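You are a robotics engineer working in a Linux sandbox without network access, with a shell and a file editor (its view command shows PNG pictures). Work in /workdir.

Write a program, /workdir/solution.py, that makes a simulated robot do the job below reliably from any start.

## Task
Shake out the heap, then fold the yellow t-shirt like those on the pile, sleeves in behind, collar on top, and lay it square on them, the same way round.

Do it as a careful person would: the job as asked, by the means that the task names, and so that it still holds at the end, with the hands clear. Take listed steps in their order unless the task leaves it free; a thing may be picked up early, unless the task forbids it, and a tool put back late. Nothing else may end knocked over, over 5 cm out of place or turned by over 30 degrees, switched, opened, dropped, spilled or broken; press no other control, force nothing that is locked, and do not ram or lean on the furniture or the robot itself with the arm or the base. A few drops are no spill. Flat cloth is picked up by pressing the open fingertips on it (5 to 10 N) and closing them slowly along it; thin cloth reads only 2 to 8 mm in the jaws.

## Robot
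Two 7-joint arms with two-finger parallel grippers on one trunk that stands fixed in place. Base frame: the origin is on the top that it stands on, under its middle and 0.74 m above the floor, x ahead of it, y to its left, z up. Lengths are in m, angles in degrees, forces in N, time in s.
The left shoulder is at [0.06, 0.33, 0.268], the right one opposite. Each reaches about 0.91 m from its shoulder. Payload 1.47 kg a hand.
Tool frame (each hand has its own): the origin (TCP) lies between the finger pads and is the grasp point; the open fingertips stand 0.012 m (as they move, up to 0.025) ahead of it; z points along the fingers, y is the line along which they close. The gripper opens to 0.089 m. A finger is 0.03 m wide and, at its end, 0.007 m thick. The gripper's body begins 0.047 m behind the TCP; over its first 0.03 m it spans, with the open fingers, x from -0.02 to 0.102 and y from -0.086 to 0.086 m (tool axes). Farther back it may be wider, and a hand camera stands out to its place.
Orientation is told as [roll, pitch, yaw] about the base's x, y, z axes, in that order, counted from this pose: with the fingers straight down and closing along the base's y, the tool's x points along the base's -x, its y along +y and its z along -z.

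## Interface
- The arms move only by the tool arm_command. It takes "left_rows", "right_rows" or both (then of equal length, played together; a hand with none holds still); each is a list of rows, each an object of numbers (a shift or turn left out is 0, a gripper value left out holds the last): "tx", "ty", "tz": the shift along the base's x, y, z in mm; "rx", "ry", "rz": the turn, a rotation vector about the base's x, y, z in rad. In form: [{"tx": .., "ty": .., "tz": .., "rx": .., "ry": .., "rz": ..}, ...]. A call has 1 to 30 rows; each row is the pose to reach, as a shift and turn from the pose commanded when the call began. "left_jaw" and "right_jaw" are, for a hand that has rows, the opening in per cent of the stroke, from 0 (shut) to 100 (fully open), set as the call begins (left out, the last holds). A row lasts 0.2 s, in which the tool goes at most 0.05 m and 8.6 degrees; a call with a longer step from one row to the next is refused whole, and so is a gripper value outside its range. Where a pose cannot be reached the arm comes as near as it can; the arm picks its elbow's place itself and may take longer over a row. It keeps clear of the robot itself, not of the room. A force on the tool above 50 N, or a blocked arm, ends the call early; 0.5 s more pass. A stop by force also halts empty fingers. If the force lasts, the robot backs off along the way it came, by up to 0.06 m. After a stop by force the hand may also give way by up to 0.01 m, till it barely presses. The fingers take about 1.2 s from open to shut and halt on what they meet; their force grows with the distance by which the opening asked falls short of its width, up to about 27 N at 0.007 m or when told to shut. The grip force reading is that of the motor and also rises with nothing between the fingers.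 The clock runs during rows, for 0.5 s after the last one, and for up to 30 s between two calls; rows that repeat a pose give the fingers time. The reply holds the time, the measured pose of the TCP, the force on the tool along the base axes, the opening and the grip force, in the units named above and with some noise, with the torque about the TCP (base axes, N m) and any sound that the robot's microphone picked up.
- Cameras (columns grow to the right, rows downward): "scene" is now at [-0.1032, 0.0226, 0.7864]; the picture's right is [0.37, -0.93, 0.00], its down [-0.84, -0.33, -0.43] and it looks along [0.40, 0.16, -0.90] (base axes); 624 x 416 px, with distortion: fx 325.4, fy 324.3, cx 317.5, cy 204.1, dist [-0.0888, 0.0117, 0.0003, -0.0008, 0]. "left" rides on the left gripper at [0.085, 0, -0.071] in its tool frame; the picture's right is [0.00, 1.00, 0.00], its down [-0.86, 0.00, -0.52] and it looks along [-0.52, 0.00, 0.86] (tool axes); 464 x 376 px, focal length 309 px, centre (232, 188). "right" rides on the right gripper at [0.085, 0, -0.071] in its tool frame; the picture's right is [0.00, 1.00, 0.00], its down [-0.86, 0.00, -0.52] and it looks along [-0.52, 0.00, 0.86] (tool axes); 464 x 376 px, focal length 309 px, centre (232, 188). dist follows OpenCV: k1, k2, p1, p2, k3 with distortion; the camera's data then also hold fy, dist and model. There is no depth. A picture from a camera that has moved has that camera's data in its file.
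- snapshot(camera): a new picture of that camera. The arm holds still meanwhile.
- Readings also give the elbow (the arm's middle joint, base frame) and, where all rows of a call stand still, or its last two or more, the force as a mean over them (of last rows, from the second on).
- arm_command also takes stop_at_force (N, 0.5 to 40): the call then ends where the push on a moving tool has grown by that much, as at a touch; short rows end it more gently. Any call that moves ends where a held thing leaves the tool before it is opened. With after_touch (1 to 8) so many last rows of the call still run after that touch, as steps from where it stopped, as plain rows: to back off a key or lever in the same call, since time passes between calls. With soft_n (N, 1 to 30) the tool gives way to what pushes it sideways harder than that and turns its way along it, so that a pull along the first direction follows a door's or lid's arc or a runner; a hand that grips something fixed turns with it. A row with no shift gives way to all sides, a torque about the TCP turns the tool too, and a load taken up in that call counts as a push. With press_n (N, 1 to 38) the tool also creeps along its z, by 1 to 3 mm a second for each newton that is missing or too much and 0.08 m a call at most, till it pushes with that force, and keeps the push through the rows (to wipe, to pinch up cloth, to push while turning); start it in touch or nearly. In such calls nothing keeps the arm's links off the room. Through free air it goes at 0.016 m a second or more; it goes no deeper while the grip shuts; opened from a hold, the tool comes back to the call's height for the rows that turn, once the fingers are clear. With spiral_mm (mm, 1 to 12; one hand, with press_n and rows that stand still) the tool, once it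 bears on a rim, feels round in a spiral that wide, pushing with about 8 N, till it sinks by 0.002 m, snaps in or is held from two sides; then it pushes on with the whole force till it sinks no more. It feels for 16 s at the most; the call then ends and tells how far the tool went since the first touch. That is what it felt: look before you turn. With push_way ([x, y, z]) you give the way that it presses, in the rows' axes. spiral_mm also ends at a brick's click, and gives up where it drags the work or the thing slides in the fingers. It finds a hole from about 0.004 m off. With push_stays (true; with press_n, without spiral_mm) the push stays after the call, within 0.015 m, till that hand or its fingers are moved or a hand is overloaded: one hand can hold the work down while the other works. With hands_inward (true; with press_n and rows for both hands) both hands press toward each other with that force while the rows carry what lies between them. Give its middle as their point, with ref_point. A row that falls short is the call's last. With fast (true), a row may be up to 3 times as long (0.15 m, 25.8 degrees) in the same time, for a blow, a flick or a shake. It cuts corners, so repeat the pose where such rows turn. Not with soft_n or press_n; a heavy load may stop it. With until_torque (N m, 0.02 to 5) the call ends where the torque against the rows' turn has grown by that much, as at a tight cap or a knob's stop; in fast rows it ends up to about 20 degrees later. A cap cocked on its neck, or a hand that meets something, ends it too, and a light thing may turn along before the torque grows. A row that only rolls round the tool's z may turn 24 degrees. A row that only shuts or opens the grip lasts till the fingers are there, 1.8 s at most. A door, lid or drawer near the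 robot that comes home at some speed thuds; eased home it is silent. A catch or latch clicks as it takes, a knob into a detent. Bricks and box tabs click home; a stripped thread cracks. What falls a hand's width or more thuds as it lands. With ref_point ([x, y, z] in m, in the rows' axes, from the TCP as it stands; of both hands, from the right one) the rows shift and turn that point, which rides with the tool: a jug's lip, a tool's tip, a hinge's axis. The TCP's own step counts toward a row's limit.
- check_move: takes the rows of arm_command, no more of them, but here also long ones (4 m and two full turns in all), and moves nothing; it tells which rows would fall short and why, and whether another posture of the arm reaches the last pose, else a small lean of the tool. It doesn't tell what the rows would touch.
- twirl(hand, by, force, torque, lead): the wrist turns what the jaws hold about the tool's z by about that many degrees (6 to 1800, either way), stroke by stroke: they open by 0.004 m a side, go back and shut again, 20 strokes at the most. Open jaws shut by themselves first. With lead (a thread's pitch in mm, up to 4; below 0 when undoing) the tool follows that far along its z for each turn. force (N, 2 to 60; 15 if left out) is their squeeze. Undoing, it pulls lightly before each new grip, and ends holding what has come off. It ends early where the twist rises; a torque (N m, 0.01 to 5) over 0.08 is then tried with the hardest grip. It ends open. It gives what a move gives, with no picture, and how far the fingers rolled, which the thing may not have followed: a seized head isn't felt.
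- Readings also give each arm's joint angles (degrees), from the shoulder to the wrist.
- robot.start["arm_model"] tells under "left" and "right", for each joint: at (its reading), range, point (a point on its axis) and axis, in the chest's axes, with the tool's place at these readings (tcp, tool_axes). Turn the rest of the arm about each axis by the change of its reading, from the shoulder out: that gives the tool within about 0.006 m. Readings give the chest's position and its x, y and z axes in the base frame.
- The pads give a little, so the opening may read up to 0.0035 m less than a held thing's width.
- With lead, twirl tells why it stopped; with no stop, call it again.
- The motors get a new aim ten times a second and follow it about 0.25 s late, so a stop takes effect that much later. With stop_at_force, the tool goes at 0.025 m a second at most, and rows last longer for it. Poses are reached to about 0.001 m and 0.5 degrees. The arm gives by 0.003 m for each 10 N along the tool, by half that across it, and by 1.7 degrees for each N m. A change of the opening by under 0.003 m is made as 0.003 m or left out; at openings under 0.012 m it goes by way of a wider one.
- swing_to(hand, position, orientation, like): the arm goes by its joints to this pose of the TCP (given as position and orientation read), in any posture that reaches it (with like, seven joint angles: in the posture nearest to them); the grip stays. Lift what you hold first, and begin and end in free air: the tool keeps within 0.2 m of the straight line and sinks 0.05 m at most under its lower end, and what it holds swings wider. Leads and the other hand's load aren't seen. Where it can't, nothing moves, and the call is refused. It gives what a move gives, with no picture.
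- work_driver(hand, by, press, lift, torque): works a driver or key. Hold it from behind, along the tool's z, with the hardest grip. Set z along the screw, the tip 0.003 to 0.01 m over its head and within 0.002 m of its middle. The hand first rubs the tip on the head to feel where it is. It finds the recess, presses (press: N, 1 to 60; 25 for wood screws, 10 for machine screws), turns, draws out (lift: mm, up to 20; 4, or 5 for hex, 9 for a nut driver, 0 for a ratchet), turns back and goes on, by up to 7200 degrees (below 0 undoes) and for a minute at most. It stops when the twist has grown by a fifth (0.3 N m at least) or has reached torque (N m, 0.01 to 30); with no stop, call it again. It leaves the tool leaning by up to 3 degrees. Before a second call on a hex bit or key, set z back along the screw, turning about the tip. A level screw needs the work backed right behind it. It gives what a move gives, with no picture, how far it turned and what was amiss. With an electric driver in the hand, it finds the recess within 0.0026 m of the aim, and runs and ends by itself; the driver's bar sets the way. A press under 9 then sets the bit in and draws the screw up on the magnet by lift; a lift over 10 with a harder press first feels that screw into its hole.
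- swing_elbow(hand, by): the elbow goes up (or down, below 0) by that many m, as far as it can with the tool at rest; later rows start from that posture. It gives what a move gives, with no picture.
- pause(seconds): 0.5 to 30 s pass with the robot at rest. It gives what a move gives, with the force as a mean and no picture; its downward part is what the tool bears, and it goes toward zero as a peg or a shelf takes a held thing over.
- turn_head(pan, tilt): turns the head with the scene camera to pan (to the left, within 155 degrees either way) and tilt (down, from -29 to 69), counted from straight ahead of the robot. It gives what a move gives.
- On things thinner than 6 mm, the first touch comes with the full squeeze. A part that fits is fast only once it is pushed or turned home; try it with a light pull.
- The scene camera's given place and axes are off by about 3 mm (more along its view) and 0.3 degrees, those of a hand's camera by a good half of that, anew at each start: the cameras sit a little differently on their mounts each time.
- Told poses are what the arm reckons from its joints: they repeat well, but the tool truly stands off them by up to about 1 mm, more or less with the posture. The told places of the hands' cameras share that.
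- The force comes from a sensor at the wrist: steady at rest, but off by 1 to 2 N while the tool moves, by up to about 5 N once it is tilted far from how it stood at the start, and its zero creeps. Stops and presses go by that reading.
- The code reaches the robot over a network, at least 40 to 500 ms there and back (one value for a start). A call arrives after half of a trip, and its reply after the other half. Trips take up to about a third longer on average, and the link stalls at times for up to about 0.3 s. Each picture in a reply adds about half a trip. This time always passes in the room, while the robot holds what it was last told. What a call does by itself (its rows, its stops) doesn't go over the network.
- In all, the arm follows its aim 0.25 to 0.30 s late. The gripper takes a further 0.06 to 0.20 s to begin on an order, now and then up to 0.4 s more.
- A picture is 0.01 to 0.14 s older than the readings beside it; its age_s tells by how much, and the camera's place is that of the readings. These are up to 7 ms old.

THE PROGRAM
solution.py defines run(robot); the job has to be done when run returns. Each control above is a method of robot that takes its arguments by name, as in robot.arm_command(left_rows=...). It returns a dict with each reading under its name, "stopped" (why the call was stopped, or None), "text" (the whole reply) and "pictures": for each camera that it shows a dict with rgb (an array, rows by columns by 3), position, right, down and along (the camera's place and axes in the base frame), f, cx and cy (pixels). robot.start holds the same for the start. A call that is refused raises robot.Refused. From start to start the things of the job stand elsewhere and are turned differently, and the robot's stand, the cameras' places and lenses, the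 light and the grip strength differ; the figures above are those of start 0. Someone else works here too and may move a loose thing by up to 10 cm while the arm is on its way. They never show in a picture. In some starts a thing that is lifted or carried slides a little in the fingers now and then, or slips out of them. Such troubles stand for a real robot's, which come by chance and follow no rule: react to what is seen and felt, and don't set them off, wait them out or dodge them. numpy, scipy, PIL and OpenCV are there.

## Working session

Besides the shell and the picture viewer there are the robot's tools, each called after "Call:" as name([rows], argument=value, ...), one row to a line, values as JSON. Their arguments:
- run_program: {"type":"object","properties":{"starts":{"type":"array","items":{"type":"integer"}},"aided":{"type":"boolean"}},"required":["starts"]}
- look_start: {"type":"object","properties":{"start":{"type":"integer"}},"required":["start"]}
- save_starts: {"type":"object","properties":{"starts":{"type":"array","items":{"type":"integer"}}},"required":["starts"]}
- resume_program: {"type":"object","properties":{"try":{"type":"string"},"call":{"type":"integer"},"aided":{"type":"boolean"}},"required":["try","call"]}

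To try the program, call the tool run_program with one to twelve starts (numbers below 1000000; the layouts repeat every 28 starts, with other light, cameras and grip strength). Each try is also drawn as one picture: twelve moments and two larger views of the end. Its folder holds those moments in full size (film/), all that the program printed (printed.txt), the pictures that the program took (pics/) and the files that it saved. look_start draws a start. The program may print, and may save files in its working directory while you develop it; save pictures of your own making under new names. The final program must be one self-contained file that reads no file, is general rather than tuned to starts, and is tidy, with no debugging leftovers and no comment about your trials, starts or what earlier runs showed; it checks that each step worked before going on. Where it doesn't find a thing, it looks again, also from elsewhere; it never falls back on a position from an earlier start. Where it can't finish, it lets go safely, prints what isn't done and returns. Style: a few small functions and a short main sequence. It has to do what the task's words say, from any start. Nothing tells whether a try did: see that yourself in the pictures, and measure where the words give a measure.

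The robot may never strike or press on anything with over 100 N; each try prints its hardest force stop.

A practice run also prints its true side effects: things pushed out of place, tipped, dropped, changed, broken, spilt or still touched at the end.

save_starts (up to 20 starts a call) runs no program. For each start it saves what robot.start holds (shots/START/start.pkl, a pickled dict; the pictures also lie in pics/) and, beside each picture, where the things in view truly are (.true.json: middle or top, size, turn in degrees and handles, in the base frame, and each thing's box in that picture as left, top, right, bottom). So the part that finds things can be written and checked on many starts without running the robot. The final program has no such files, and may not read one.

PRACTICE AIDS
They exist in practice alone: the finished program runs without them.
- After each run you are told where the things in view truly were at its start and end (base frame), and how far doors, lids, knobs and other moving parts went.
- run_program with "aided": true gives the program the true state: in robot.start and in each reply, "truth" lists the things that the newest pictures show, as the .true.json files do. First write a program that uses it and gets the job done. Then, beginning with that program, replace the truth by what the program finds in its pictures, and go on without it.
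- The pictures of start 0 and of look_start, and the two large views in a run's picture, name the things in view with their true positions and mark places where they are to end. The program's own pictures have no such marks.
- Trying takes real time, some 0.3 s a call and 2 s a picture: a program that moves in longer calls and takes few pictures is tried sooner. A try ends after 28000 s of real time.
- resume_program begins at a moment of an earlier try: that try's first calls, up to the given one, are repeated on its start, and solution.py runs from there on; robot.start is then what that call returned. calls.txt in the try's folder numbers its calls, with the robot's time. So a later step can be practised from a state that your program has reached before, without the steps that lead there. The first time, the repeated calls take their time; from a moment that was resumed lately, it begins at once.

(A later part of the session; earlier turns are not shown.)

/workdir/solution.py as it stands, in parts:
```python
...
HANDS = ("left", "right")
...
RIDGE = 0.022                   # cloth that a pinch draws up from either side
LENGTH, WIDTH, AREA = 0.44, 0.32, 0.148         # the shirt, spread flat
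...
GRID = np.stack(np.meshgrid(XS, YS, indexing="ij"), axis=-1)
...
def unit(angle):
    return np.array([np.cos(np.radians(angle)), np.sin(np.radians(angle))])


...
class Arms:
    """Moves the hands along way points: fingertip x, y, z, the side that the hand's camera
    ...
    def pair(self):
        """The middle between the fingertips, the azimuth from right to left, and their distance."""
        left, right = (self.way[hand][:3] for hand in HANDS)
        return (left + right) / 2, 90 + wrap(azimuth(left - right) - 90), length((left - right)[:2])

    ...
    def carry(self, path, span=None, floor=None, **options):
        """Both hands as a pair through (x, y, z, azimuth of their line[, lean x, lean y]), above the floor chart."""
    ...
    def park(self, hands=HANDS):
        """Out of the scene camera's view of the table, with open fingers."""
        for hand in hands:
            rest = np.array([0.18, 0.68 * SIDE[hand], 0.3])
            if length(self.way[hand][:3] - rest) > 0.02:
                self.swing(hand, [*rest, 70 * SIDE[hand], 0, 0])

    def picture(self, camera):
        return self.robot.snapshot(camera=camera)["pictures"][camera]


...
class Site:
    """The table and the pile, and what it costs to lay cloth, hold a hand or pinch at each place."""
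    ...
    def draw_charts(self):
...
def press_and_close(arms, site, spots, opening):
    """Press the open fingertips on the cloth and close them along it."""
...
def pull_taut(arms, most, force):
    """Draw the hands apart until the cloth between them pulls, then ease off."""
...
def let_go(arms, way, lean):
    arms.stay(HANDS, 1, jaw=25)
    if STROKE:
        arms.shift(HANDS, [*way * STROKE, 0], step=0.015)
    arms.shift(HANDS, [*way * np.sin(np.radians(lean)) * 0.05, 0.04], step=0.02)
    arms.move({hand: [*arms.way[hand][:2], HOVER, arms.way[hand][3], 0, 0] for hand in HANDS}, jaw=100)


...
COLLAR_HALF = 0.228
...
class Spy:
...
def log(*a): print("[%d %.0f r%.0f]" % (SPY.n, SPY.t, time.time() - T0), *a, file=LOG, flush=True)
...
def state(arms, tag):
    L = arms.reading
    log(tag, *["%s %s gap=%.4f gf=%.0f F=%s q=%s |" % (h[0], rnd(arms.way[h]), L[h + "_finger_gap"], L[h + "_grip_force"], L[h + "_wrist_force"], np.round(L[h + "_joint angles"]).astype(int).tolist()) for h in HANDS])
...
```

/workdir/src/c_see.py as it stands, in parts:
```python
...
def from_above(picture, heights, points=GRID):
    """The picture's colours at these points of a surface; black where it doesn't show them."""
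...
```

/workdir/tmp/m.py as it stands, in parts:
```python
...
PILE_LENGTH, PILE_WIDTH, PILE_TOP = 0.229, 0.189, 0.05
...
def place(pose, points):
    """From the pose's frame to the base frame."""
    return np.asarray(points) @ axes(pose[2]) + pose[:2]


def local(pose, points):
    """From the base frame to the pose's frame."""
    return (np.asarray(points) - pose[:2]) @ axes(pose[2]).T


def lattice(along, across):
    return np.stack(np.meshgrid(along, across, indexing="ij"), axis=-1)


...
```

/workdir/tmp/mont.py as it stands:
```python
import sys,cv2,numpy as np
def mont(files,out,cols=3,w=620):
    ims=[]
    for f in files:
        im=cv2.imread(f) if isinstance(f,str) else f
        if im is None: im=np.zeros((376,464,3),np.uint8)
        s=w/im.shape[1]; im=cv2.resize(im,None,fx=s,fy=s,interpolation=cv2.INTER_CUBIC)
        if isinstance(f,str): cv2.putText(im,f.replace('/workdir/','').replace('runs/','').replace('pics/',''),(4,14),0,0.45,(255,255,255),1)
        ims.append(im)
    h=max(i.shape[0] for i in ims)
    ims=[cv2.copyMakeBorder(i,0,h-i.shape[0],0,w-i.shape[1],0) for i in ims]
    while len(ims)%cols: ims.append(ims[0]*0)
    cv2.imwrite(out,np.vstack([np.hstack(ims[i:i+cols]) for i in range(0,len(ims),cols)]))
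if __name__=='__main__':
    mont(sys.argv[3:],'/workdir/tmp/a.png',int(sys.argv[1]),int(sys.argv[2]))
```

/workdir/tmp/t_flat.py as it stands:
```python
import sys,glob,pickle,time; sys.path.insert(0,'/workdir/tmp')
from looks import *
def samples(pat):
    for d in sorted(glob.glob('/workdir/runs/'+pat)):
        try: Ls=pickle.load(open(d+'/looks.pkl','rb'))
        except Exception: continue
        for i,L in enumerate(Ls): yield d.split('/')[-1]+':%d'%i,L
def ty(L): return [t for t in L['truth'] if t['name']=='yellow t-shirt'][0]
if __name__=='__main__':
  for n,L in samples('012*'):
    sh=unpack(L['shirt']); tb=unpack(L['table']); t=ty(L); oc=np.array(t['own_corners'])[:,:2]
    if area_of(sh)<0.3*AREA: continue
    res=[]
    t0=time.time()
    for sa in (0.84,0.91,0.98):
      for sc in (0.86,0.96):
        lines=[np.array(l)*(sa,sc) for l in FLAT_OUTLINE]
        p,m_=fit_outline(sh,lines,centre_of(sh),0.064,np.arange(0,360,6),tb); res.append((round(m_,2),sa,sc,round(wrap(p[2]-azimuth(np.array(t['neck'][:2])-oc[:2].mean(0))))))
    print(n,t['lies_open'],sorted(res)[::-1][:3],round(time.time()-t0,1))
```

View /workdir/runs/013_start26/film.png

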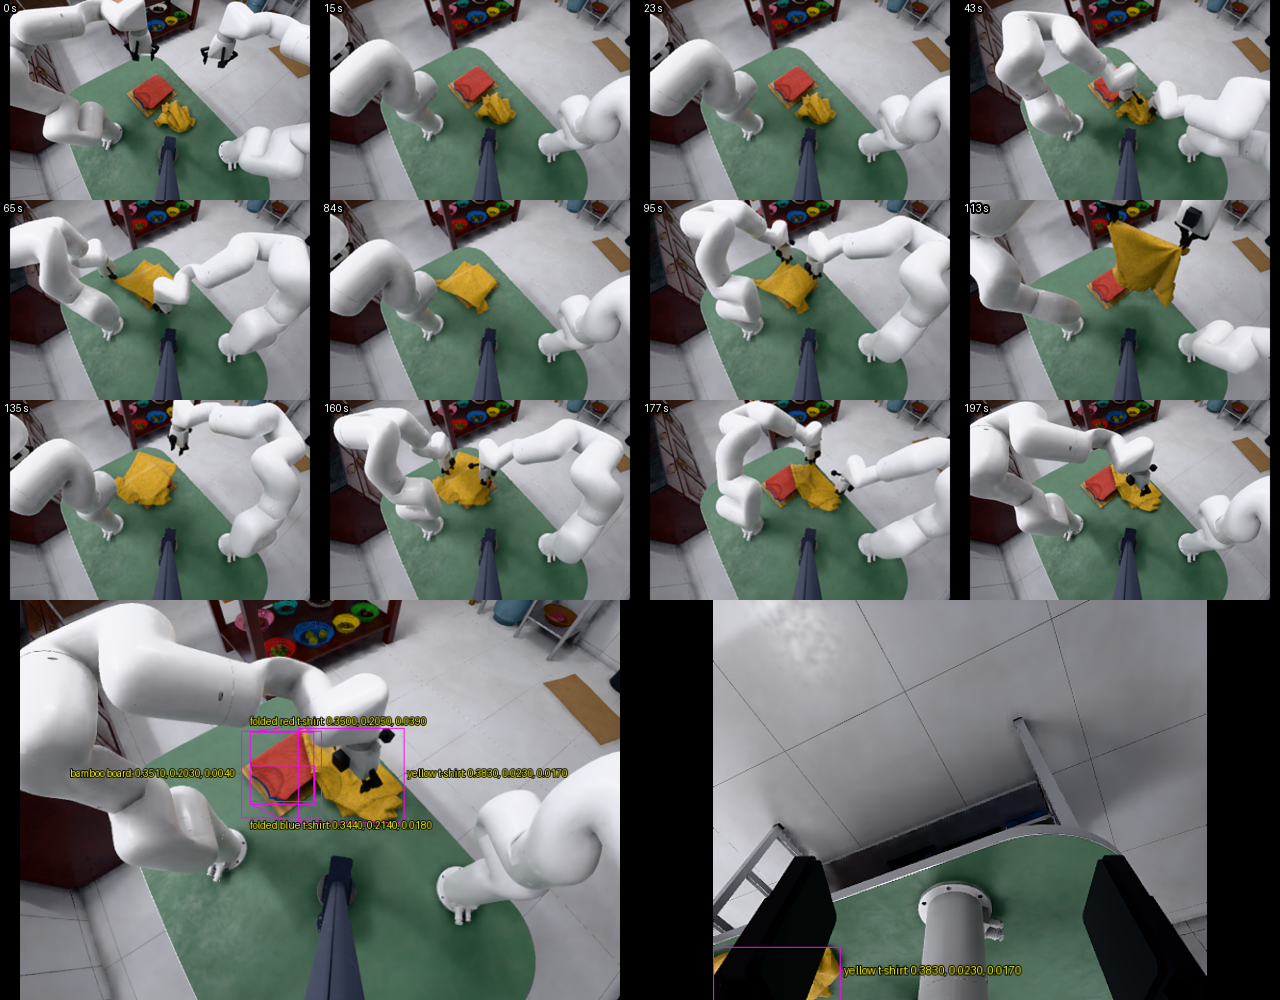

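```bash
cd /workdir; grep "press_and\|LOOK\|TAKE" runs/013_start26/log.txt | cut -c1-360; python3 - <<'EOF'
import pickle
for k in (26,19,24,0):
  for L in pickle.load(open(f'/workdir/runs/013_start{k}/looks.pkl','rb')):
    print(k,L['call'],[(t['name'][:10],t['centre'],t.get('yaw')) for t in L['truth'] if 'yellow' not in t['name']])
EOF
ls runs/013_start26/pics | grep png | tr '\n' ' '; sed -n 60,78p runs/013_start26/calls.txt
```

```text
[11 23 r44] LOOK 0 area 0.21 {'top_z': 0.073, 'own_corners': [[0.243, -0.069, 0.002], [0.288, 0.011, 0.002], [0.288, 0.051, 0.003], [0.183, -0.099, 0.001]], 'neck': [0.161, 0.077, 0.002], 'lies_open': 0.21}
[11 23 r44] TAKE {'right': [0.206, -0.118, 55.008], 'left': [0.274, 0.051, 145.008]} [90, [[0.35, 0.0]], 50]
[20 43 r274] press_and_close l [0.274, 0.05, 0.005, -125.1, -0.115, -0.164] gap=0.0052 gf=18 F=[-1.6, -1.2, 6.8] q=[50, 3, 2, 153, 0, 24, -73] | r [0.208, -0.116, 0.007, -35.2, 0.346, 0.49] gap=0.0035 gf=10 F=[1.2, 1.0, 7.8] q=[5, -23, 62, 169, 45, 29, 60] |
[36 84 r669] LOOK 1 area 0.52 {'top_z': 0.066, 'own_corners': [[0.422, 0.001, 0.002], [0.539, 0.256, 0.01], [0.345, 0.422, 0.012], [0.215, 0.053, 0.001]], 'neck': [0.384, 0.207, 0.051], 'lies_open': 0.57}
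[36 84 r671] TAKE {'left': [0.525, 0.242, 65.353], 'right': [0.402, 0.035, 45.353]} [90, [[0.35, 0.0]], 35]
[45 107 r861] press_and_close l [0.527, 0.242, 0.003, -24.6, 0.182, -0.083] gap=0.0041 gf=28 F=[-0.5, -0.4, 8.3] q=[0, 21, 11, 128, -7, 32, -9] | r [0.404, 0.036, 0.048, -44.801, 0.069, 0.495] gap=0.0035 gf=9 F=[-0.2, -1.5, 7.9] q=[47, 19, 0, 121, 1, 40, 91] |
[61 146 r1194] LOOK 2 area 0.83 {'top_z': 0.059, 'own_corners': [[0.552, 0.039, 0.002], [0.628, 0.323, 0.004], [0.346, 0.395, 0.006], [0.273, 0.044, 0.001]], 'neck': [0.223, 0.244, 0.002], 'lies_open': 0.83}
[61 146 r1195] TAKE {'left': [0.438, 0.333, 166.0], 'right': [0.369, 0.073, 166.0]} [45.0, [[0.43, -0.02], [0.284, 0.126]]]
[70 163 r1266] press_and_close l [0.44, 0.333, 0.003, 75.9, 0.073, -0.121] gap=0.0043 gf=16 F=[0.4, 0.1, 5.6] q=[-9, 7, 8, 148, -2, 25, 77] | r [0.373, 0.074, 0.054, 75.899, 0.485, 0.29] gap=0.0035 gf=28 F=[0.9, 1.7, 5.0] q=[50, 19, 2, 119, -1, 41, -23] |
[85 193 r1379] LOOK 3 area 0.49 {'top_z': 0.075, 'own_corners': [[0.216, 0.012, 0.002], [0.452, 0.189, 0.057], [0.5, 0.202, 0.024], [0.245, -0.127, 0.001]], 'neck': [0.298, 0.098, 0.022], 'lies_open': 0.5}
[85 193 r1379] TAKE {'left': [0.263, 0.006, 227.0], 'right': [0.381, -0.104, 227.0]} [143.0, [[0.425, 0.211], [0.311, 0.061]]]
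26 11 [('folded red', [0.355, 0.147, 0.039], 51.0), ('folded blu', [0.347, 0.159, 0.018], 49.0), ('bamboo boa', [0.352, 0.154, 0.004], 50.0)]
26 36 [('folded blu', [0.348, 0.16, 0.018], 49.0), ('bamboo boa', [0.352, 0.155, 0.004], 50.0)]
26 61 [('folded red', [0.349, 0.162, 0.039], 50.0), ('bamboo boa', [0.35, 0.161, 0.004], 50.0)]
26 85 [('folded red', [0.35, 0.205, 0.039], 51.0), ('folded blu', [0.344, 0.214, 0.018], 49.0)]
19 11 [('folded red', [0.361, 0.139, 0.039], 37.0), ('folded blu', [0.365, 0.156, 0.018], 35.0)]
19 36 [('folded red', [0.361, 0.139, 0.039], 37.0), ('folded blu', [0.365, 0.156, 0.018], 35.0), ('bamboo boa', [0.359, 0.146, 0.004], 36.0)]
19 61 [('folded red', [0.362, 0.148, 0.039], 38.0)]
24 11 [('folded red', [0.453, 0.214, 0.039], 45.0)]
24 36 [('folded red', [0.453, 0.214, 0.039], 45.0), ('bamboo boa', [0.451, 0.221, 0.004], 43.0)]
0 11 [('folded red', [0.451, 0.178, 0.039], 49.0), ('folded blu', [0.446, 0.191, 0.018], 46.0)]
0 36 [('folded red', [0.451, 0.178, 0.039], 49.0)]
000_left.png 000_right.png 000_scene.png 005_scene.png 007_left.png 010_scene.png 012_left.png 020_left.png 021_right.png 042_scene.png 045_left.png 053_left.png 054_right.png 076_scene.png 079_left.png 086_left.png 087_right.png 105_scene.png 107_left.png 60 143.8 s snapshot
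61 146.5 s swing_to
62 150.4 s swing_to
63 150.6 s check_move
64 154.0 s swing_to
65 154.2 s check_move
66 154.3 s snapshot
67 154.6 s snapshot
68 157.6 s arm_command
69 159.7 s arm_command
70 162.8 s arm_command
71 166.4 s arm_command
72 168.2 s arm_command
73 169.1 s arm_command
74 171.0 s arm_command
75 174.0 s arm_command
76 175.7 s arm_command
77 177.1 s arm_command
78 178.2 s arm_command
```

```bash
cd /workdir; python3 - <<'EOF'
import sys; sys.path.insert(0,'/workdir/tmp')
from t_flat import *
ims=[]
for k in (1,3,18,20):
    L=pickle.load(open(f'/workdir/runs/013_start{k}/looks.pkl','rb'))[-1]
    pose=L['pile']; a=(np.arange(440)-220)*0.0008
    pts=place(pose,lattice(-a,-a))
    im=np.ascontiguousarray(from_above(L['picture'],0.07,pts).clip(0,255).astype(np.uint8)[...,::-1])
    cv2.rectangle(im,(int(220-PILE_WIDTH/2/0.0008),int(220-PILE_LENGTH/2/0.0008)),(int(220+PILE_WIDTH/2/0.0008),int(220+PILE_LENGTH/2/0.0008)),(255,255,255),1)
    t=ty(L); print(k,{q:t[q] for q in t if q not in('own_corners','name')}, np.round(local(pose,np.array(t['own_corners'])[:,:2]),3).tolist(),np.round(local(pose,t['neck'][:2]),3), np.round(local(pose,t['centre'][:2]),3))
    ims.append(im)
cv2.imwrite('/workdir/tmp/a.png',np.vstack([np.hstack(ims),np.hstack([cv2.resize(cv2.imread(sorted(glob.glob(f'/workdir/runs/013_start{k}/film/*'))[-1])[0:260,130:390],(440,440),interpolation=cv2.INTER_CUBIC) for k in (1,3,18,20)])]))
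EOF
grep variant runs/013_start{1,3,18,20}/log.txt
```

```text
1 {'centre': [0.502, 0.069, 0.065], 'corners': [[0.506, -0.04, 0.06], [0.611, 0.038, 0.075], [0.489, 0.216, 0.055], [0.377, 0.112, 0.024]], 'top_z': 0.11, 'lies_open': 0.25, 'neck': [0.468, 0.178, 0.064]} [[0.098, 0.066], [0.042, 0.086], [-0.019, 0.094], [-0.019, 0.007]] [ 0.081 -0.036] [-0.02   0.016]
3 {'centre': [0.477, 0.328, 0.064], 'corners': [[0.394, 0.214, 0.047], [0.594, 0.274, 0.065], [0.558, 0.422, 0.082], [0.347, 0.377, 0.062]], 'top_z': 0.094, 'lies_open': 0.27, 'neck': [0.372, 0.295, 0.054]} [[0.103, 0.042], [0.067, 0.017], [0.007, 0.036], [0.003, -0.037]] [0.098 0.005] [-0.012  0.01 ]
18 {'centre': [0.58, 0.211, 0.065], 'corners': [[0.551, 0.085, 0.061], [0.684, 0.156, 0.064], [0.604, 0.349, 0.057], [0.452, 0.267, 0.053]], 'top_z': 0.096, 'lies_open': 0.27, 'neck': [0.531, 0.317, 0.051]} [[0.072, 0.034], [0.044, 0.023], [0.005, 0.041], [0.012, -0.044]] [0.099 0.   ] [-0.018  0.006]
20 {'centre': [0.534, 0.244, 0.064], 'corners': [[0.621, 0.148, 0.057], [0.644, 0.295, 0.069], [0.431, 0.334, 0.066], [0.43, 0.162, 0.049]], 'top_z': 0.101, 'lies_open': 0.25, 'neck': [0.426, 0.26, 0.052]} [[0.093, 0.031], [0.069, 0.017], [0.01, 0.035], [0.016, -0.029]] [0.101 0.006] [-0.008  0.012]
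runs/013_start1/log.txt:[0 0 r0] variant 0 0.035 0.001 50 True
runs/013_start3/log.txt:[0 0 r0] variant 0 0.035 -0.003 35 True
runs/013_start18/log.txt:[0 0 r0] variant 20 0.03 0.001 35 True
runs/013_start20/log.txt:[0 0 r0] variant 0 0.035 0.005 35 False
```

View /workdir/tmp/a.png

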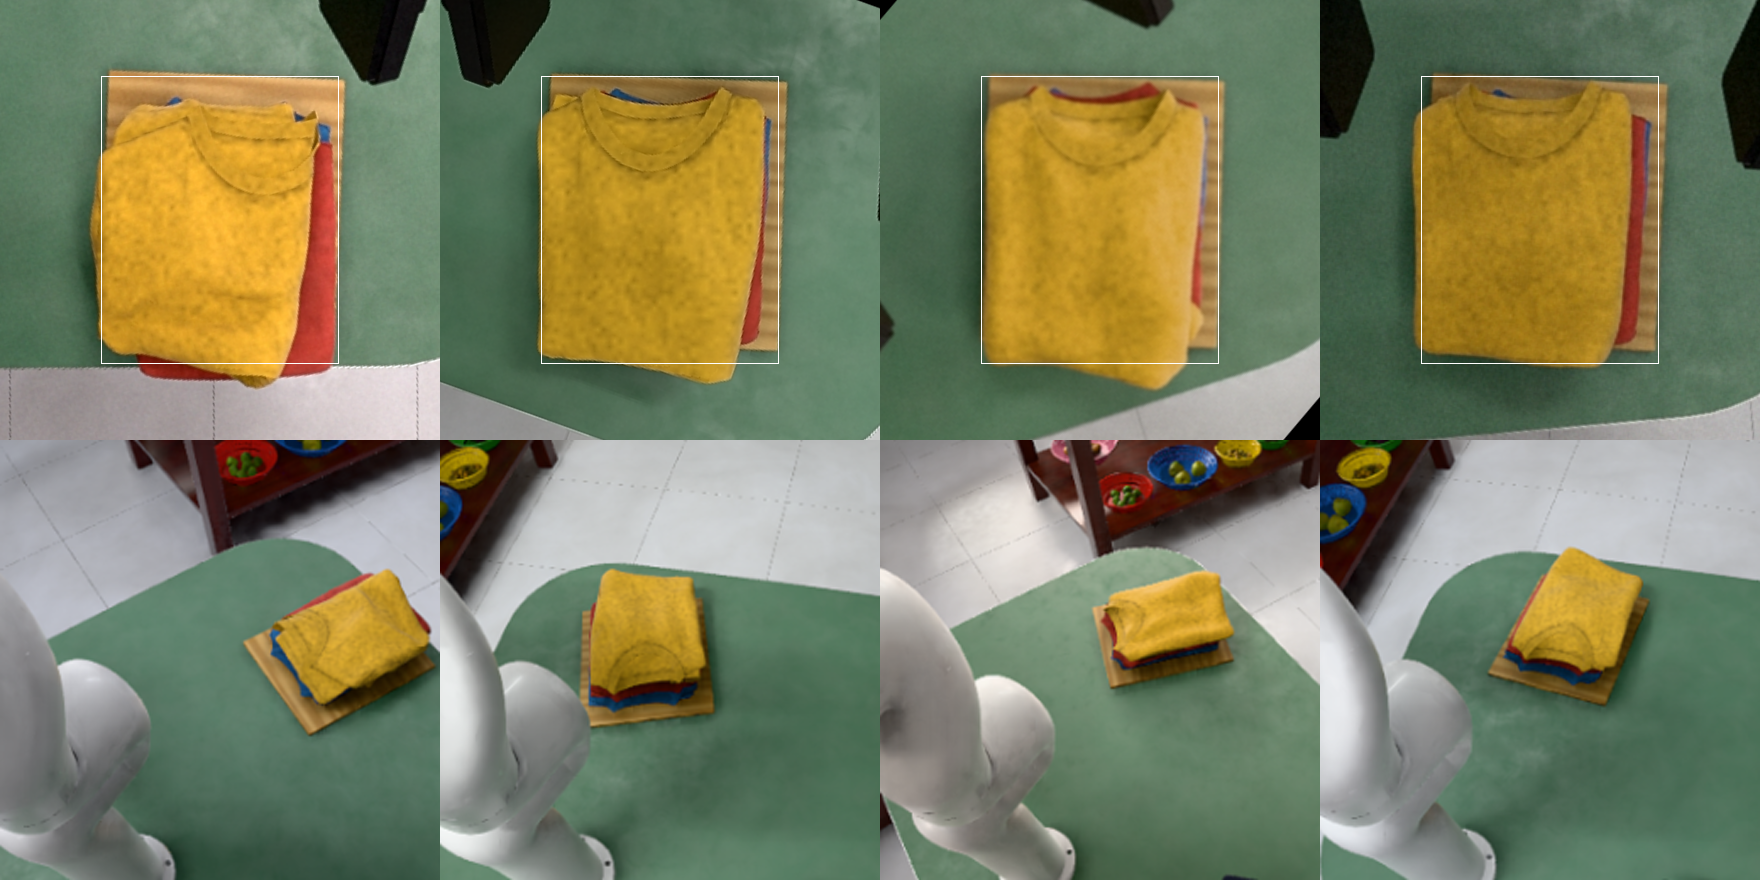

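```bash
cd /workdir; python3 - <<'EOF'
import pickle,glob,numpy as np
for d in sorted(glob.glob('/workdir/runs/01[23]_*')):
  first={}; out=[]
  for i,L in enumerate(pickle.load(open(d+'/looks.pkl','rb'))):
    o=[]
    for t in L['truth']:
        if 'yellow' in t['name']: continue
        n=t['name'].split()[-2][:3]; first.setdefault(n,np.array(t['centre'][:2])); o.append('%s%s'%(n,np.round((np.array(t['centre'][:2])-first[n])*1000).astype(int).tolist()))
    out.append('%d:'%i+' '.join(o))
  print(d[-11:],' | '.join(out[1:]))
EOF
grep "press_and\|TAKE\|let_go\|plan_lay" runs/013_start1/log.txt | cut -c1-330
```

```text
/012_start0 1:red[1, 0] bam[0, 0] | 2:red[1, 0] blu[0, 0] bam[0, 0]
/012_start1 1:red[0, 0] | 2:red[0, 0] bam[0, 0]
012_start17 1: | 2:
012_start19 1:bam[0, 0] | 2:red[-1, 20] blu[-1, 18] bam[1, 20]
/012_start2 1:red[22, -3] | 2:red[22, -3]
012_start26 1:red[0, 1] blu[1, 0] bam[0, 1] | 2:red[0, 0] blu[1, 0] bam[0, 1]
/013_start0 1:red[0, 0]
/013_start1 1:red[18, -9] | 2:red[18, -9] | 3: | 4:red[29, -14] blu[0, 0] bam[0, 0]
013_start13 1:
013_start17 1:
013_start18 1: | 2: | 3: | 4:red[0, 0] blu[0, 0] bam[0, 0]
013_start19 1:red[0, 0] blu[0, 0] bam[0, 0] | 2:red[1, 9]
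/013_start2 1: | 2:red[2, 2]
013_start20 1: | 2: | 3: | 4:red[0, 0] blu[0, 0] bam[0, 0]
013_start24 1:red[0, 0] bam[0, 0]
013_start26 1:blu[1, 1] bam[0, 1] | 2:red[-6, 15] bam[-2, 7] | 3:red[-5, 58] blu[-3, 55]
/013_start3 1: | 2: | 3: | 4:red[0, 0] blu[0, 0] bam[0, 0]
/013_start8 1: | 2: | 3:
[11 23 r33] TAKE {'right': [0.24, -0.056, 65.53], 'left': [0.281, 0.135, 65.53]} [90, [[0.35, 0.0]], 50]
[20 36 r112] press_and_close l [0.282, 0.133, 0.005, -24.5, 0.182, -0.083] gap=0.0029 gf=28 F=[-0.4, -1.1, 7.1] q=[-23, -15, 72, 163, 34, 26, -7] | r [0.243, -0.053, 0.005, -24.5, 0.116, 0.496] gap=0.0032 gf=28 F=[-0.2, 0.6, 9.3] q=[-9, -1, 66, 158, 4, 22, 78] |
[24 48 r272] plan_lay -> [[0.53, 0.1, -25.0], 1]
[26 55 r368] before let_go l [0.618, 0.289, 0.01, -37.447, 0.0, 0.0] gap=0.0029 gf=28 F=[-2.1, -2.8, 1.6] q=[-8, 33, 14, 106, -12, 42, -25] | r [0.442, -0.089, 0.01, -37.447, 0.0, 0.0] gap=0.0032 gf=28 F=[0.5, 3.4, 1.4] q=[-18, 25, 49, 131, -33, 37, 94] |
[36 74 r517] TAKE {'left': [0.345, 0.293, 58.5], 'right': [0.25, 0.053, 78.5]} [90, [[0.35, 0.0]], 50]
[45 94 r642] press_and_close l [0.347, 0.292, 0.004, -31.5, 0.138, 0.033] gap=0.0040 gf=10 F=[-1.0, -1.5, 7.8] q=[73, -19, -76, 163, -42, 28, 5] | r [0.253, 0.057, 0.003, -11.498, 0.395, 0.94] gap=0.0044 gf=7 F=[0.0, 1.9, 7.7] q=[62, 14, 2, 138, -1, 27, 76] |
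[49 103 r724] plan_lay -> [[0.57, 0.26, 40.0], 1]
[51 112 r810] before let_go l [0.487, 0.358, 0.01, 29.665, 0.0, 0.0] gap=0.0036 gf=28 F=[1.4, -2.0, 0.8] q=[50, 22, -51, 136, 30, 34, 4] | r [0.653, 0.162, 0.016, 50.264, 0.0, 0.0] gap=0.0040 gf=7 F=[-1.6, 0.7, 0.2] q=[50, 63, -18, 59, 22, 43, -20] |
[61 138 r947] plan_lay -> [[0.42, 0.08, -35.0], 1]
[61 138 r947] TAKE {'left': [0.376, 0.27, 220.0], 'right': [0.54, 0.063, 220.0]} [55.0, [[0.42, 0.08], [0.251, 0.198]]]
[70 158 r1051] press_and_close l [0.378, 0.27, 0.004, -49.999, 0.41, -0.178] gap=0.0040 gf=10 F=[0.3, -0.1, 6.8] q=[71, -3, -62, 159, -6, 22, -35] | r [0.541, 0.064, 0.053, 130.0, 0.166, 0.269] gap=0.0040 gf=8 F=[-1.4, -1.3, 8.1] q=[37, 38, 3, 88, -2, 53, -90] |
[75 170 r1158] before let_go l [0.504, 0.2, 0.065, -123.248, 0.0, 0.0] gap=0.0040 gf=9 F=[-1.3, -1.6, -0.2] q=[123, -44, -101, 125, -53, 59, -70] | r [0.336, -0.04, 0.01, 56.753, 0.0, 0.0] gap=0.0040 gf=8 F=[0.5, 1.0, 0.9] q=[36, 9, 10, 144, -3, 27, -8] |
[85 191 r1220] TAKE {'left': [0.225, 0.054, 240.0], 'right': [0.371, -0.03, 240.0]} [134.5, [[0.578, 0.15], [0.443, 0.017]]]
[94 210 r1341] press_and_close l [0.228, 0.052, 0.004, -29.7, 0.174, -0.099] gap=0.0036 gf=10 F=[-0.2, 1.4, 11.0] q=[-7, -3, 68, 159, 8, 22, 24] | r [0.373, -0.027, 0.004, -30.201, -0.008, 0.583] gap=0.0065 gf=9 F=[-0.5, 0.0, 8.6] q=[42, 15, 2, 137, 0, 28, 74] |
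[97 221 r1417] before let_go l [0.401, 0.092, 0.068, -46.443, 0.0, 0.0] gap=0.0036 gf=9 F=[1.1, -0.5, 0.0] q=[11, 3, 24, 139, -2, 38, -10] | r [0.517, -0.027, 0.068, -46.945, 0.0, 0.0] gap=0.0047 gf=28 F=[-0.3, -0.1, -0.1] q=[35, 24, -1, 109, 0, 47, 80] |
```

View /workdir/runs/013_start1/film.png

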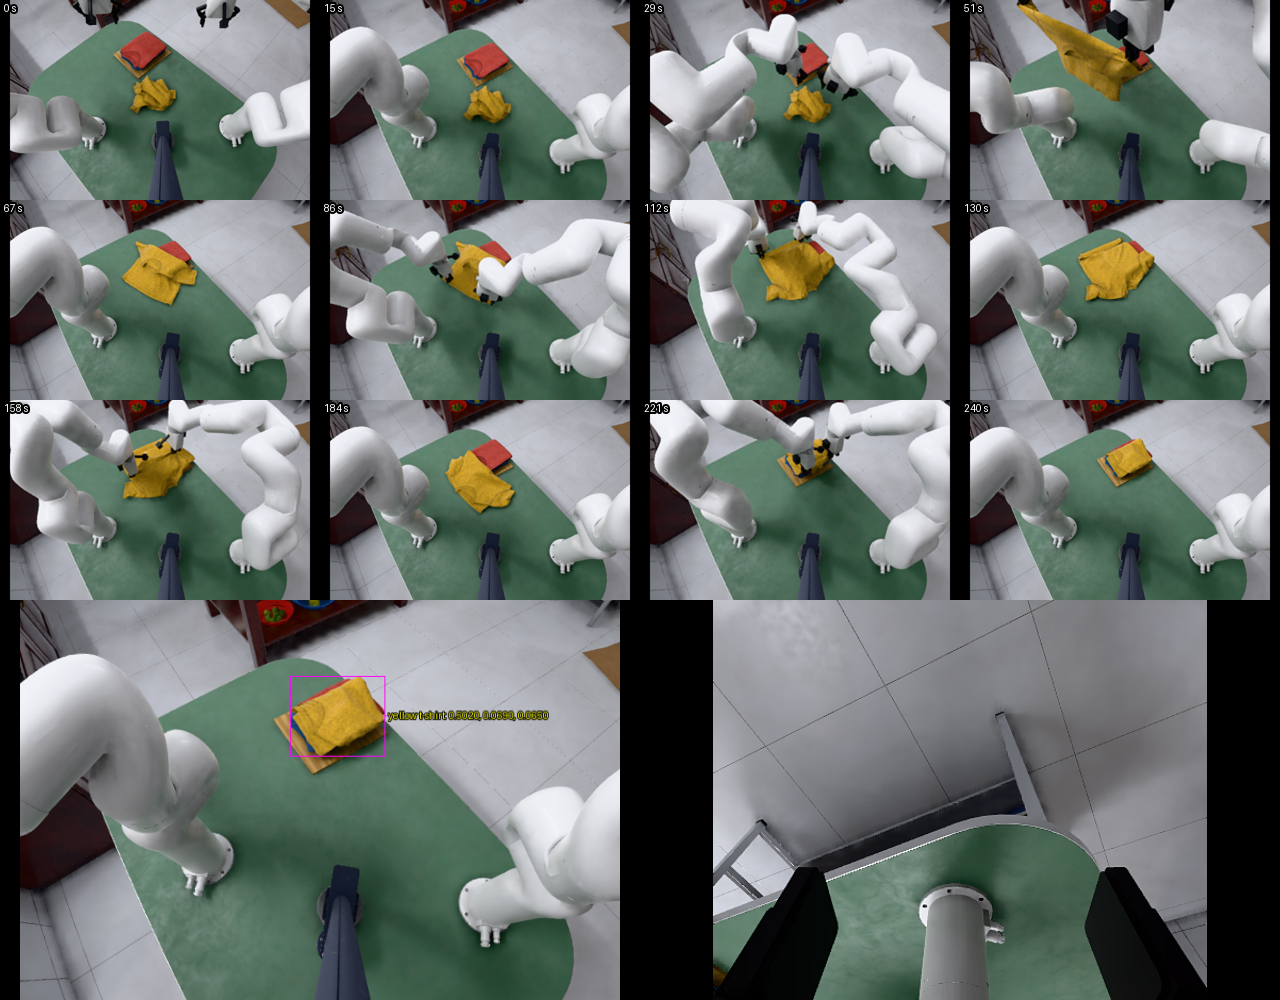

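```bash
cd /workdir; cat > src/res.py <<'EOF'

def old_site(arms, path, i):
    L = pickle.load(open(path + "/looks.pkl", "rb"))[i]
    unpack = lambda b: np.unpackbits(b)[:GRID.shape[0] * GRID.shape[1]].reshape(GRID.shape[:2]) > 0
    site = Site.__new__(Site); site.arms = arms; site.table = unpack(L["table"]); site.pile = L["pile"]; site.draw_charts()
    return site, unpack(L["shirt"]), L
def peek(arms, tag, cams=("scene",)):
    for c in cams:
        arms.picture(c)
        log(tag, c, [(t["name"][:10], t["centre"], t.get("yaw")) for t in SPY.truth])
def run(robot):
    global SPY
    SPY = Spy(robot)
    try: main(SPY)
    except (Setback, robot.Refused) as e:
        log(traceback.format_exc()); print("aborted", repr(e))
EOF
cat src/{a_base,b_arms,c_see,d_steps,harness,res}.py > solution.py; cat >> solution.py <<'EOF'
def main(robot):
    global END_LEAN, STROKE
    END_LEAN, STROKE = 0, 0.035
    arms = Arms(robot); site, shirt, L = old_site(arms, "/workdir/runs/013_start26", 2)
    peek(arms, "hover")
    press_and_close(arms, site, {h: L["pinches"][h][:2] for h in HANDS}, 50)
    peek(arms, "pinched")
    hang = COLLAR_HALF - RIDGE; middle, line, span = arms.pair()
    for z in (0.1, 0.17, hang + 0.08):
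        arms.carry([[*middle[:2], z, line]], step=0.03); state(arms, "lift"); peek(arms, "lift %.2f" % z)
    pull_taut(arms, WIDTH, 1.5); peek(arms, "taut")
    pose = np.array([0.43, -0.02, -45.0]); way, line = unit(pose[2]), pose[2] + 90
    arms.carry([[*pose[:2] - way * (hang + 0.02), max(arms.pair()[0][2], hang + 0.03), line]]); state(arms, "over"); peek(arms, "over")
    path = [[*pose[:2] - way * (left + 0.02), left + 0.02, line, 0, 0] for left in np.linspace(hang, 0, int(hang / 0.022))]
    for part in (path[:4], path[4:7], [*path[7:], [*pose[:2], 0, line, 0, 0]]):
        arms.carry(part, floor=site.floor, step=0.05); state(arms, "lay"); peek(arms, "lay")
    let_go(arms, way, 0); peek(arms, "let go")
    arms.park(); peek(arms, "parked")
EOF
```

```text
(no output)
```

Call:
resume_program(try="013_start26", call=65, aided=true)

```text
start 26: the program ran to its end; ended at 197 s after 30 calls; force stops 0; side effects: none; picture: runs/014_start26/film.png
truly, at the start (base frame, m): yellow t-shirt middle [0.214, -0.011, 0.028], its own corners (two of the hem, then the upper outer ends) [[0.243, -0.069, 0.002], [0.288, 0.011, 0.002], [0.288, 0.051, 0.003], [0.183, -0.099, 0.001]], the middle of its top edge [0.161, 0.077, 0.002], 21% lying open; folded red t-shirt middle [0.355, 0.147, 0.039], turned 51.0 degrees; folded blue t-shirt middle [0.347, 0.159, 0.018], turned 49.0 degrees; bamboo board middle [0.352, 0.154, 0.004], turned 50.0 degrees
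truly, at the end (base frame, m): yellow t-shirt middle [0.381, 0.019, 0.016], its own corners (two of the hem, then the upper outer ends) [[0.265, -0.033, 0.001], [0.453, 0.193, 0.051], [0.49, 0.212, 0.031], [0.258, -0.126, 0.001]], the middle of its top edge [0.29, 0.087, 0.016], 50% lying open
```

```bash
cd /workdir; cut -c1-300 runs/014_start26/log.txt; ls runs/014_start26/pics/*scene.png | tail -12 | xargs python3 tmp/mont.py 4 470
```

```text
[1 0 r468] hover scene [('yellow t-s', [0.386, 0.209, 0.024], None), ('folded red', [0.349, 0.162, 0.039], 50.0), ('folded blu', [0.343, 0.172, 0.018], 48.0), ('bamboo boa', [0.35, 0.161, 0.004], 50.0)]
[4 165 r524] press_and_close l [0.44, 0.333, 0.003, 75.9, 0.364, -0.194] gap=0.0041 gf=27 F=[-0.3, 0.0, 8.1] q=[-9, 7, 8, 148, -2, 24, 77] | r [0.371, 0.073, 0.05, 75.9, 0.024, 0.097] gap=0.0041 gf=11 F=[-0.4, -2.0, 7.3] q=[50, 20, 2, 119, -1, 41, -23] |
[5 165 r526] pinched scene [('yellow t-s', [0.392, 0.21, 0.027], None), ('folded blu', [0.338, 0.223, 0.018], 49.0), ('folded red', [0.345, 0.214, 0.039], 51.0), ('bamboo boa', [0.347, 0.206, 0.004], 51.0)]
[6 167 r535] lift l [0.44, 0.333, 0.1, 75.9, 0.0, 0.0] gap=0.0041 gf=28 F=[0.2, -0.6, -0.4] q=[-9, -8, 9, 144, 1, 43, 74] | r [0.371, 0.073, 0.1, 75.9, 0.0, 0.0] gap=0.0041 gf=11 F=[-0.3, 0.3, -0.5] q=[50, 15, 3, 117, -1, 48, -23] |
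[7 167 r536] lift 0.10 scene [('yellow t-s', [0.39, 0.208, 0.043], None), ('folded red', [0.345, 0.214, 0.039], 51.0), ('folded blu', [0.338, 0.223, 0.018], 49.0), ('bamboo boa', [0.347, 0.206, 0.004], 51.0)]
[8 169 r547] lift l [0.44, 0.333, 0.17, 75.9, 0.0, 0.0] gap=0.0041 gf=28 F=[0.3, -0.5, -0.5] q=[-9, -15, 8, 139, 2, 56, 74] | r [0.371, 0.073, 0.17, 75.9, 0.0, 0.0] gap=0.0041 gf=11 F=[-0.4, 0.2, -0.4] q=[49, 9, 3, 112, -1, 59, -23] |
[9 169 r548] lift 0.17 scene [('yellow t-s', [0.395, 0.203, 0.086], None), ('folded red', [0.345, 0.214, 0.039], 51.0), ('folded blu', [0.338, 0.223, 0.018], 49.0), ('bamboo boa', [0.347, 0.206, 0.004], 51.0)]
[10 171 r556] lift l [0.44, 0.333, 0.286, 75.9, 0.0, 0.0] gap=0.0041 gf=28 F=[0.0, -0.6, -0.4] q=[-9, -19, 8, 123, 2, 76, 73] | r [0.371, 0.073, 0.286, 75.9, 0.0, 0.0] gap=0.0041 gf=11 F=[-0.8, 0.2, -1.0] q=[49, 6, 4, 97, 0, 77, -23] |
[11 171 r557] lift 0.29 scene [('yellow t-s', [0.405, 0.201, 0.191], None), ('folded red', [0.345, 0.214, 0.039], 51.0), ('folded blu', [0.338, 0.223, 0.018], 49.0), ('bamboo boa', [0.347, 0.206, 0.004], 51.0)]
[12 173 r563]   TEXT arm_command ["stopped in row 3 (left hand): the force on the tool changed by as much as was asked; the commanded pose now lies on the row's line, as far along as the tool got"]
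[13 175 r569] pull_taut l [0.442, 0.344, 0.282, 75.8, 0.0, 0.0] gap=0.0041 gf=28 F=[0.2, -0.5, -0.4] q=[-10, -19, 6, 123, 2, 76, 72] | r [0.367, 0.06, 0.282, 75.9, 0.0, 0.0] gap=0.0041 gf=10 F=[0.0, 0.2, -0.5] q=[48, 3, 4, 100, 0, 77, -24] |
[14 175 r570] taut scene [('yellow t-s', [0.403, 0.2, 0.195], None), ('folded red', [0.345, 0.214, 0.039], 51.0), ('folded blu', [0.338, 0.223, 0.018], 49.0), ('bamboo boa', [0.347, 0.206, 0.004], 51.0)]
[15 177 r579] over l [0.374, 0.244, 0.282, 45.733, 0.0, 0.0] gap=0.0041 gf=28 F=[0.3, -0.6, -0.4] q=[1, -31, 11, 132, 6, 79, 56] | r [0.166, 0.036, 0.282, 45.833, 0.0, 0.0] gap=0.0041 gf=11 F=[0.0, 0.7, -0.2] q=[54, -21, 17, 124, 6, 76, 22] |
[16 177 r580] over scene [('yellow t-s', [0.268, 0.139, 0.195], None), ('folded red', [0.345, 0.214, 0.039], 51.0), ('folded blu', [0.338, 0.223, 0.018], 49.0), ('bamboo boa', [0.347, 0.206, 0.004], 51.0)]
[17 180 r593] lay l [0.429, 0.189, 0.149, 45.733, 0.0, 0.0] gap=0.0041 gf=28 F=[0.0, -0.6, -0.1] q=[2, -11, 18, 138, 4, 53, 63] | r [0.221, -0.019, 0.149, 45.833, 0.0, 0.0] gap=0.0041 gf=11 F=[0.1, 0.3, -0.2] q=[50, -20, 13, 146, 6, 53, 12] |
[18 180 r594] lay scene [('yellow t-s', [0.313, 0.093, 0.077], None), ('folded red', [0.345, 0.214, 0.039], 51.0), ('folded blu', [0.338, 0.223, 0.018], 49.0), ('bamboo boa', [0.347, 0.206, 0.004], 51.0)]
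[19 181 r601] lay l [0.483, 0.134, 0.072, 45.733, 0.0, 0.0] gap=0.0041 gf=28 F=[0.2, -0.5, -0.4] q=[4, 11, 21, 128, -6, 42, 75] | r [0.276, -0.073, 0.072, 45.833, 0.0, 0.0] gap=0.0041 gf=11 F=[-0.2, 0.0, -0.6] q=[44, -13, 6, 155, 3, 38, 2] |
[20 181 r603] lay scene [('yellow t-s', [0.333, 0.072, 0.041], None), ('folded red', [0.345, 0.214, 0.039], 51.0), ('bamboo boa', [0.347, 0.206, 0.004], 51.0), ('folded blu', [0.338, 0.223, 0.018], 49.0)]
[21 184 r618] lay l [0.534, 0.084, 0.01, 45.733, 0.0, 0.0] gap=0.0041 gf=28 F=[0.4, 0.0, 2.0] q=[11, 29, 18, 113, -14, 40, 82] | r [0.326, -0.124, 0.01, 45.833, 0.0, 0.0] gap=0.0035 gf=28 F=[-0.6, 0.2, 1.9] q=[38, -1, 0, 156, 0, 25, -8] |
[22 184 r619] lay scene [('yellow t-s', [0.375, 0.031, 0.018], None), ('bamboo boa', [0.347, 0.206, 0.004], 51.0), ('folded red', [0.345, 0.214, 0.039], 51.0), ('folded blu', [0.338, 0.223, 0.018], 49.0)]
[22 184 r619] before let_go l [0.534, 0.084, 0.01, 45.733, 0.0, 0.0] gap=0.0041 gf=28 F=[0.4, 0.0, 2.0] q=[11, 29, 18, 113, -14, 40, 82] | r [0.326, -0.124, 0.01, 45.833, 0.0, 0.0] gap=0.0035 gf=28 F=[-0.6, 0.2, 1.9] q=[38, -1, 0, 156, 0, 25, -8] |
[27 190 r638] let go scene [('yellow t-s', [0.381, 0.019, 0.016], None), ('folded red', [0.345, 0.214, 0.039], 51.0), ('bamboo boa', [0.347, 0.206, 0.004], 51.0), ('folded blu', [0.338, 0.223, 0.018], 49.0)]
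[30 196 r642] parked scene [('yellow t-s', [0.381, 0.019, 0.016], None)]
```

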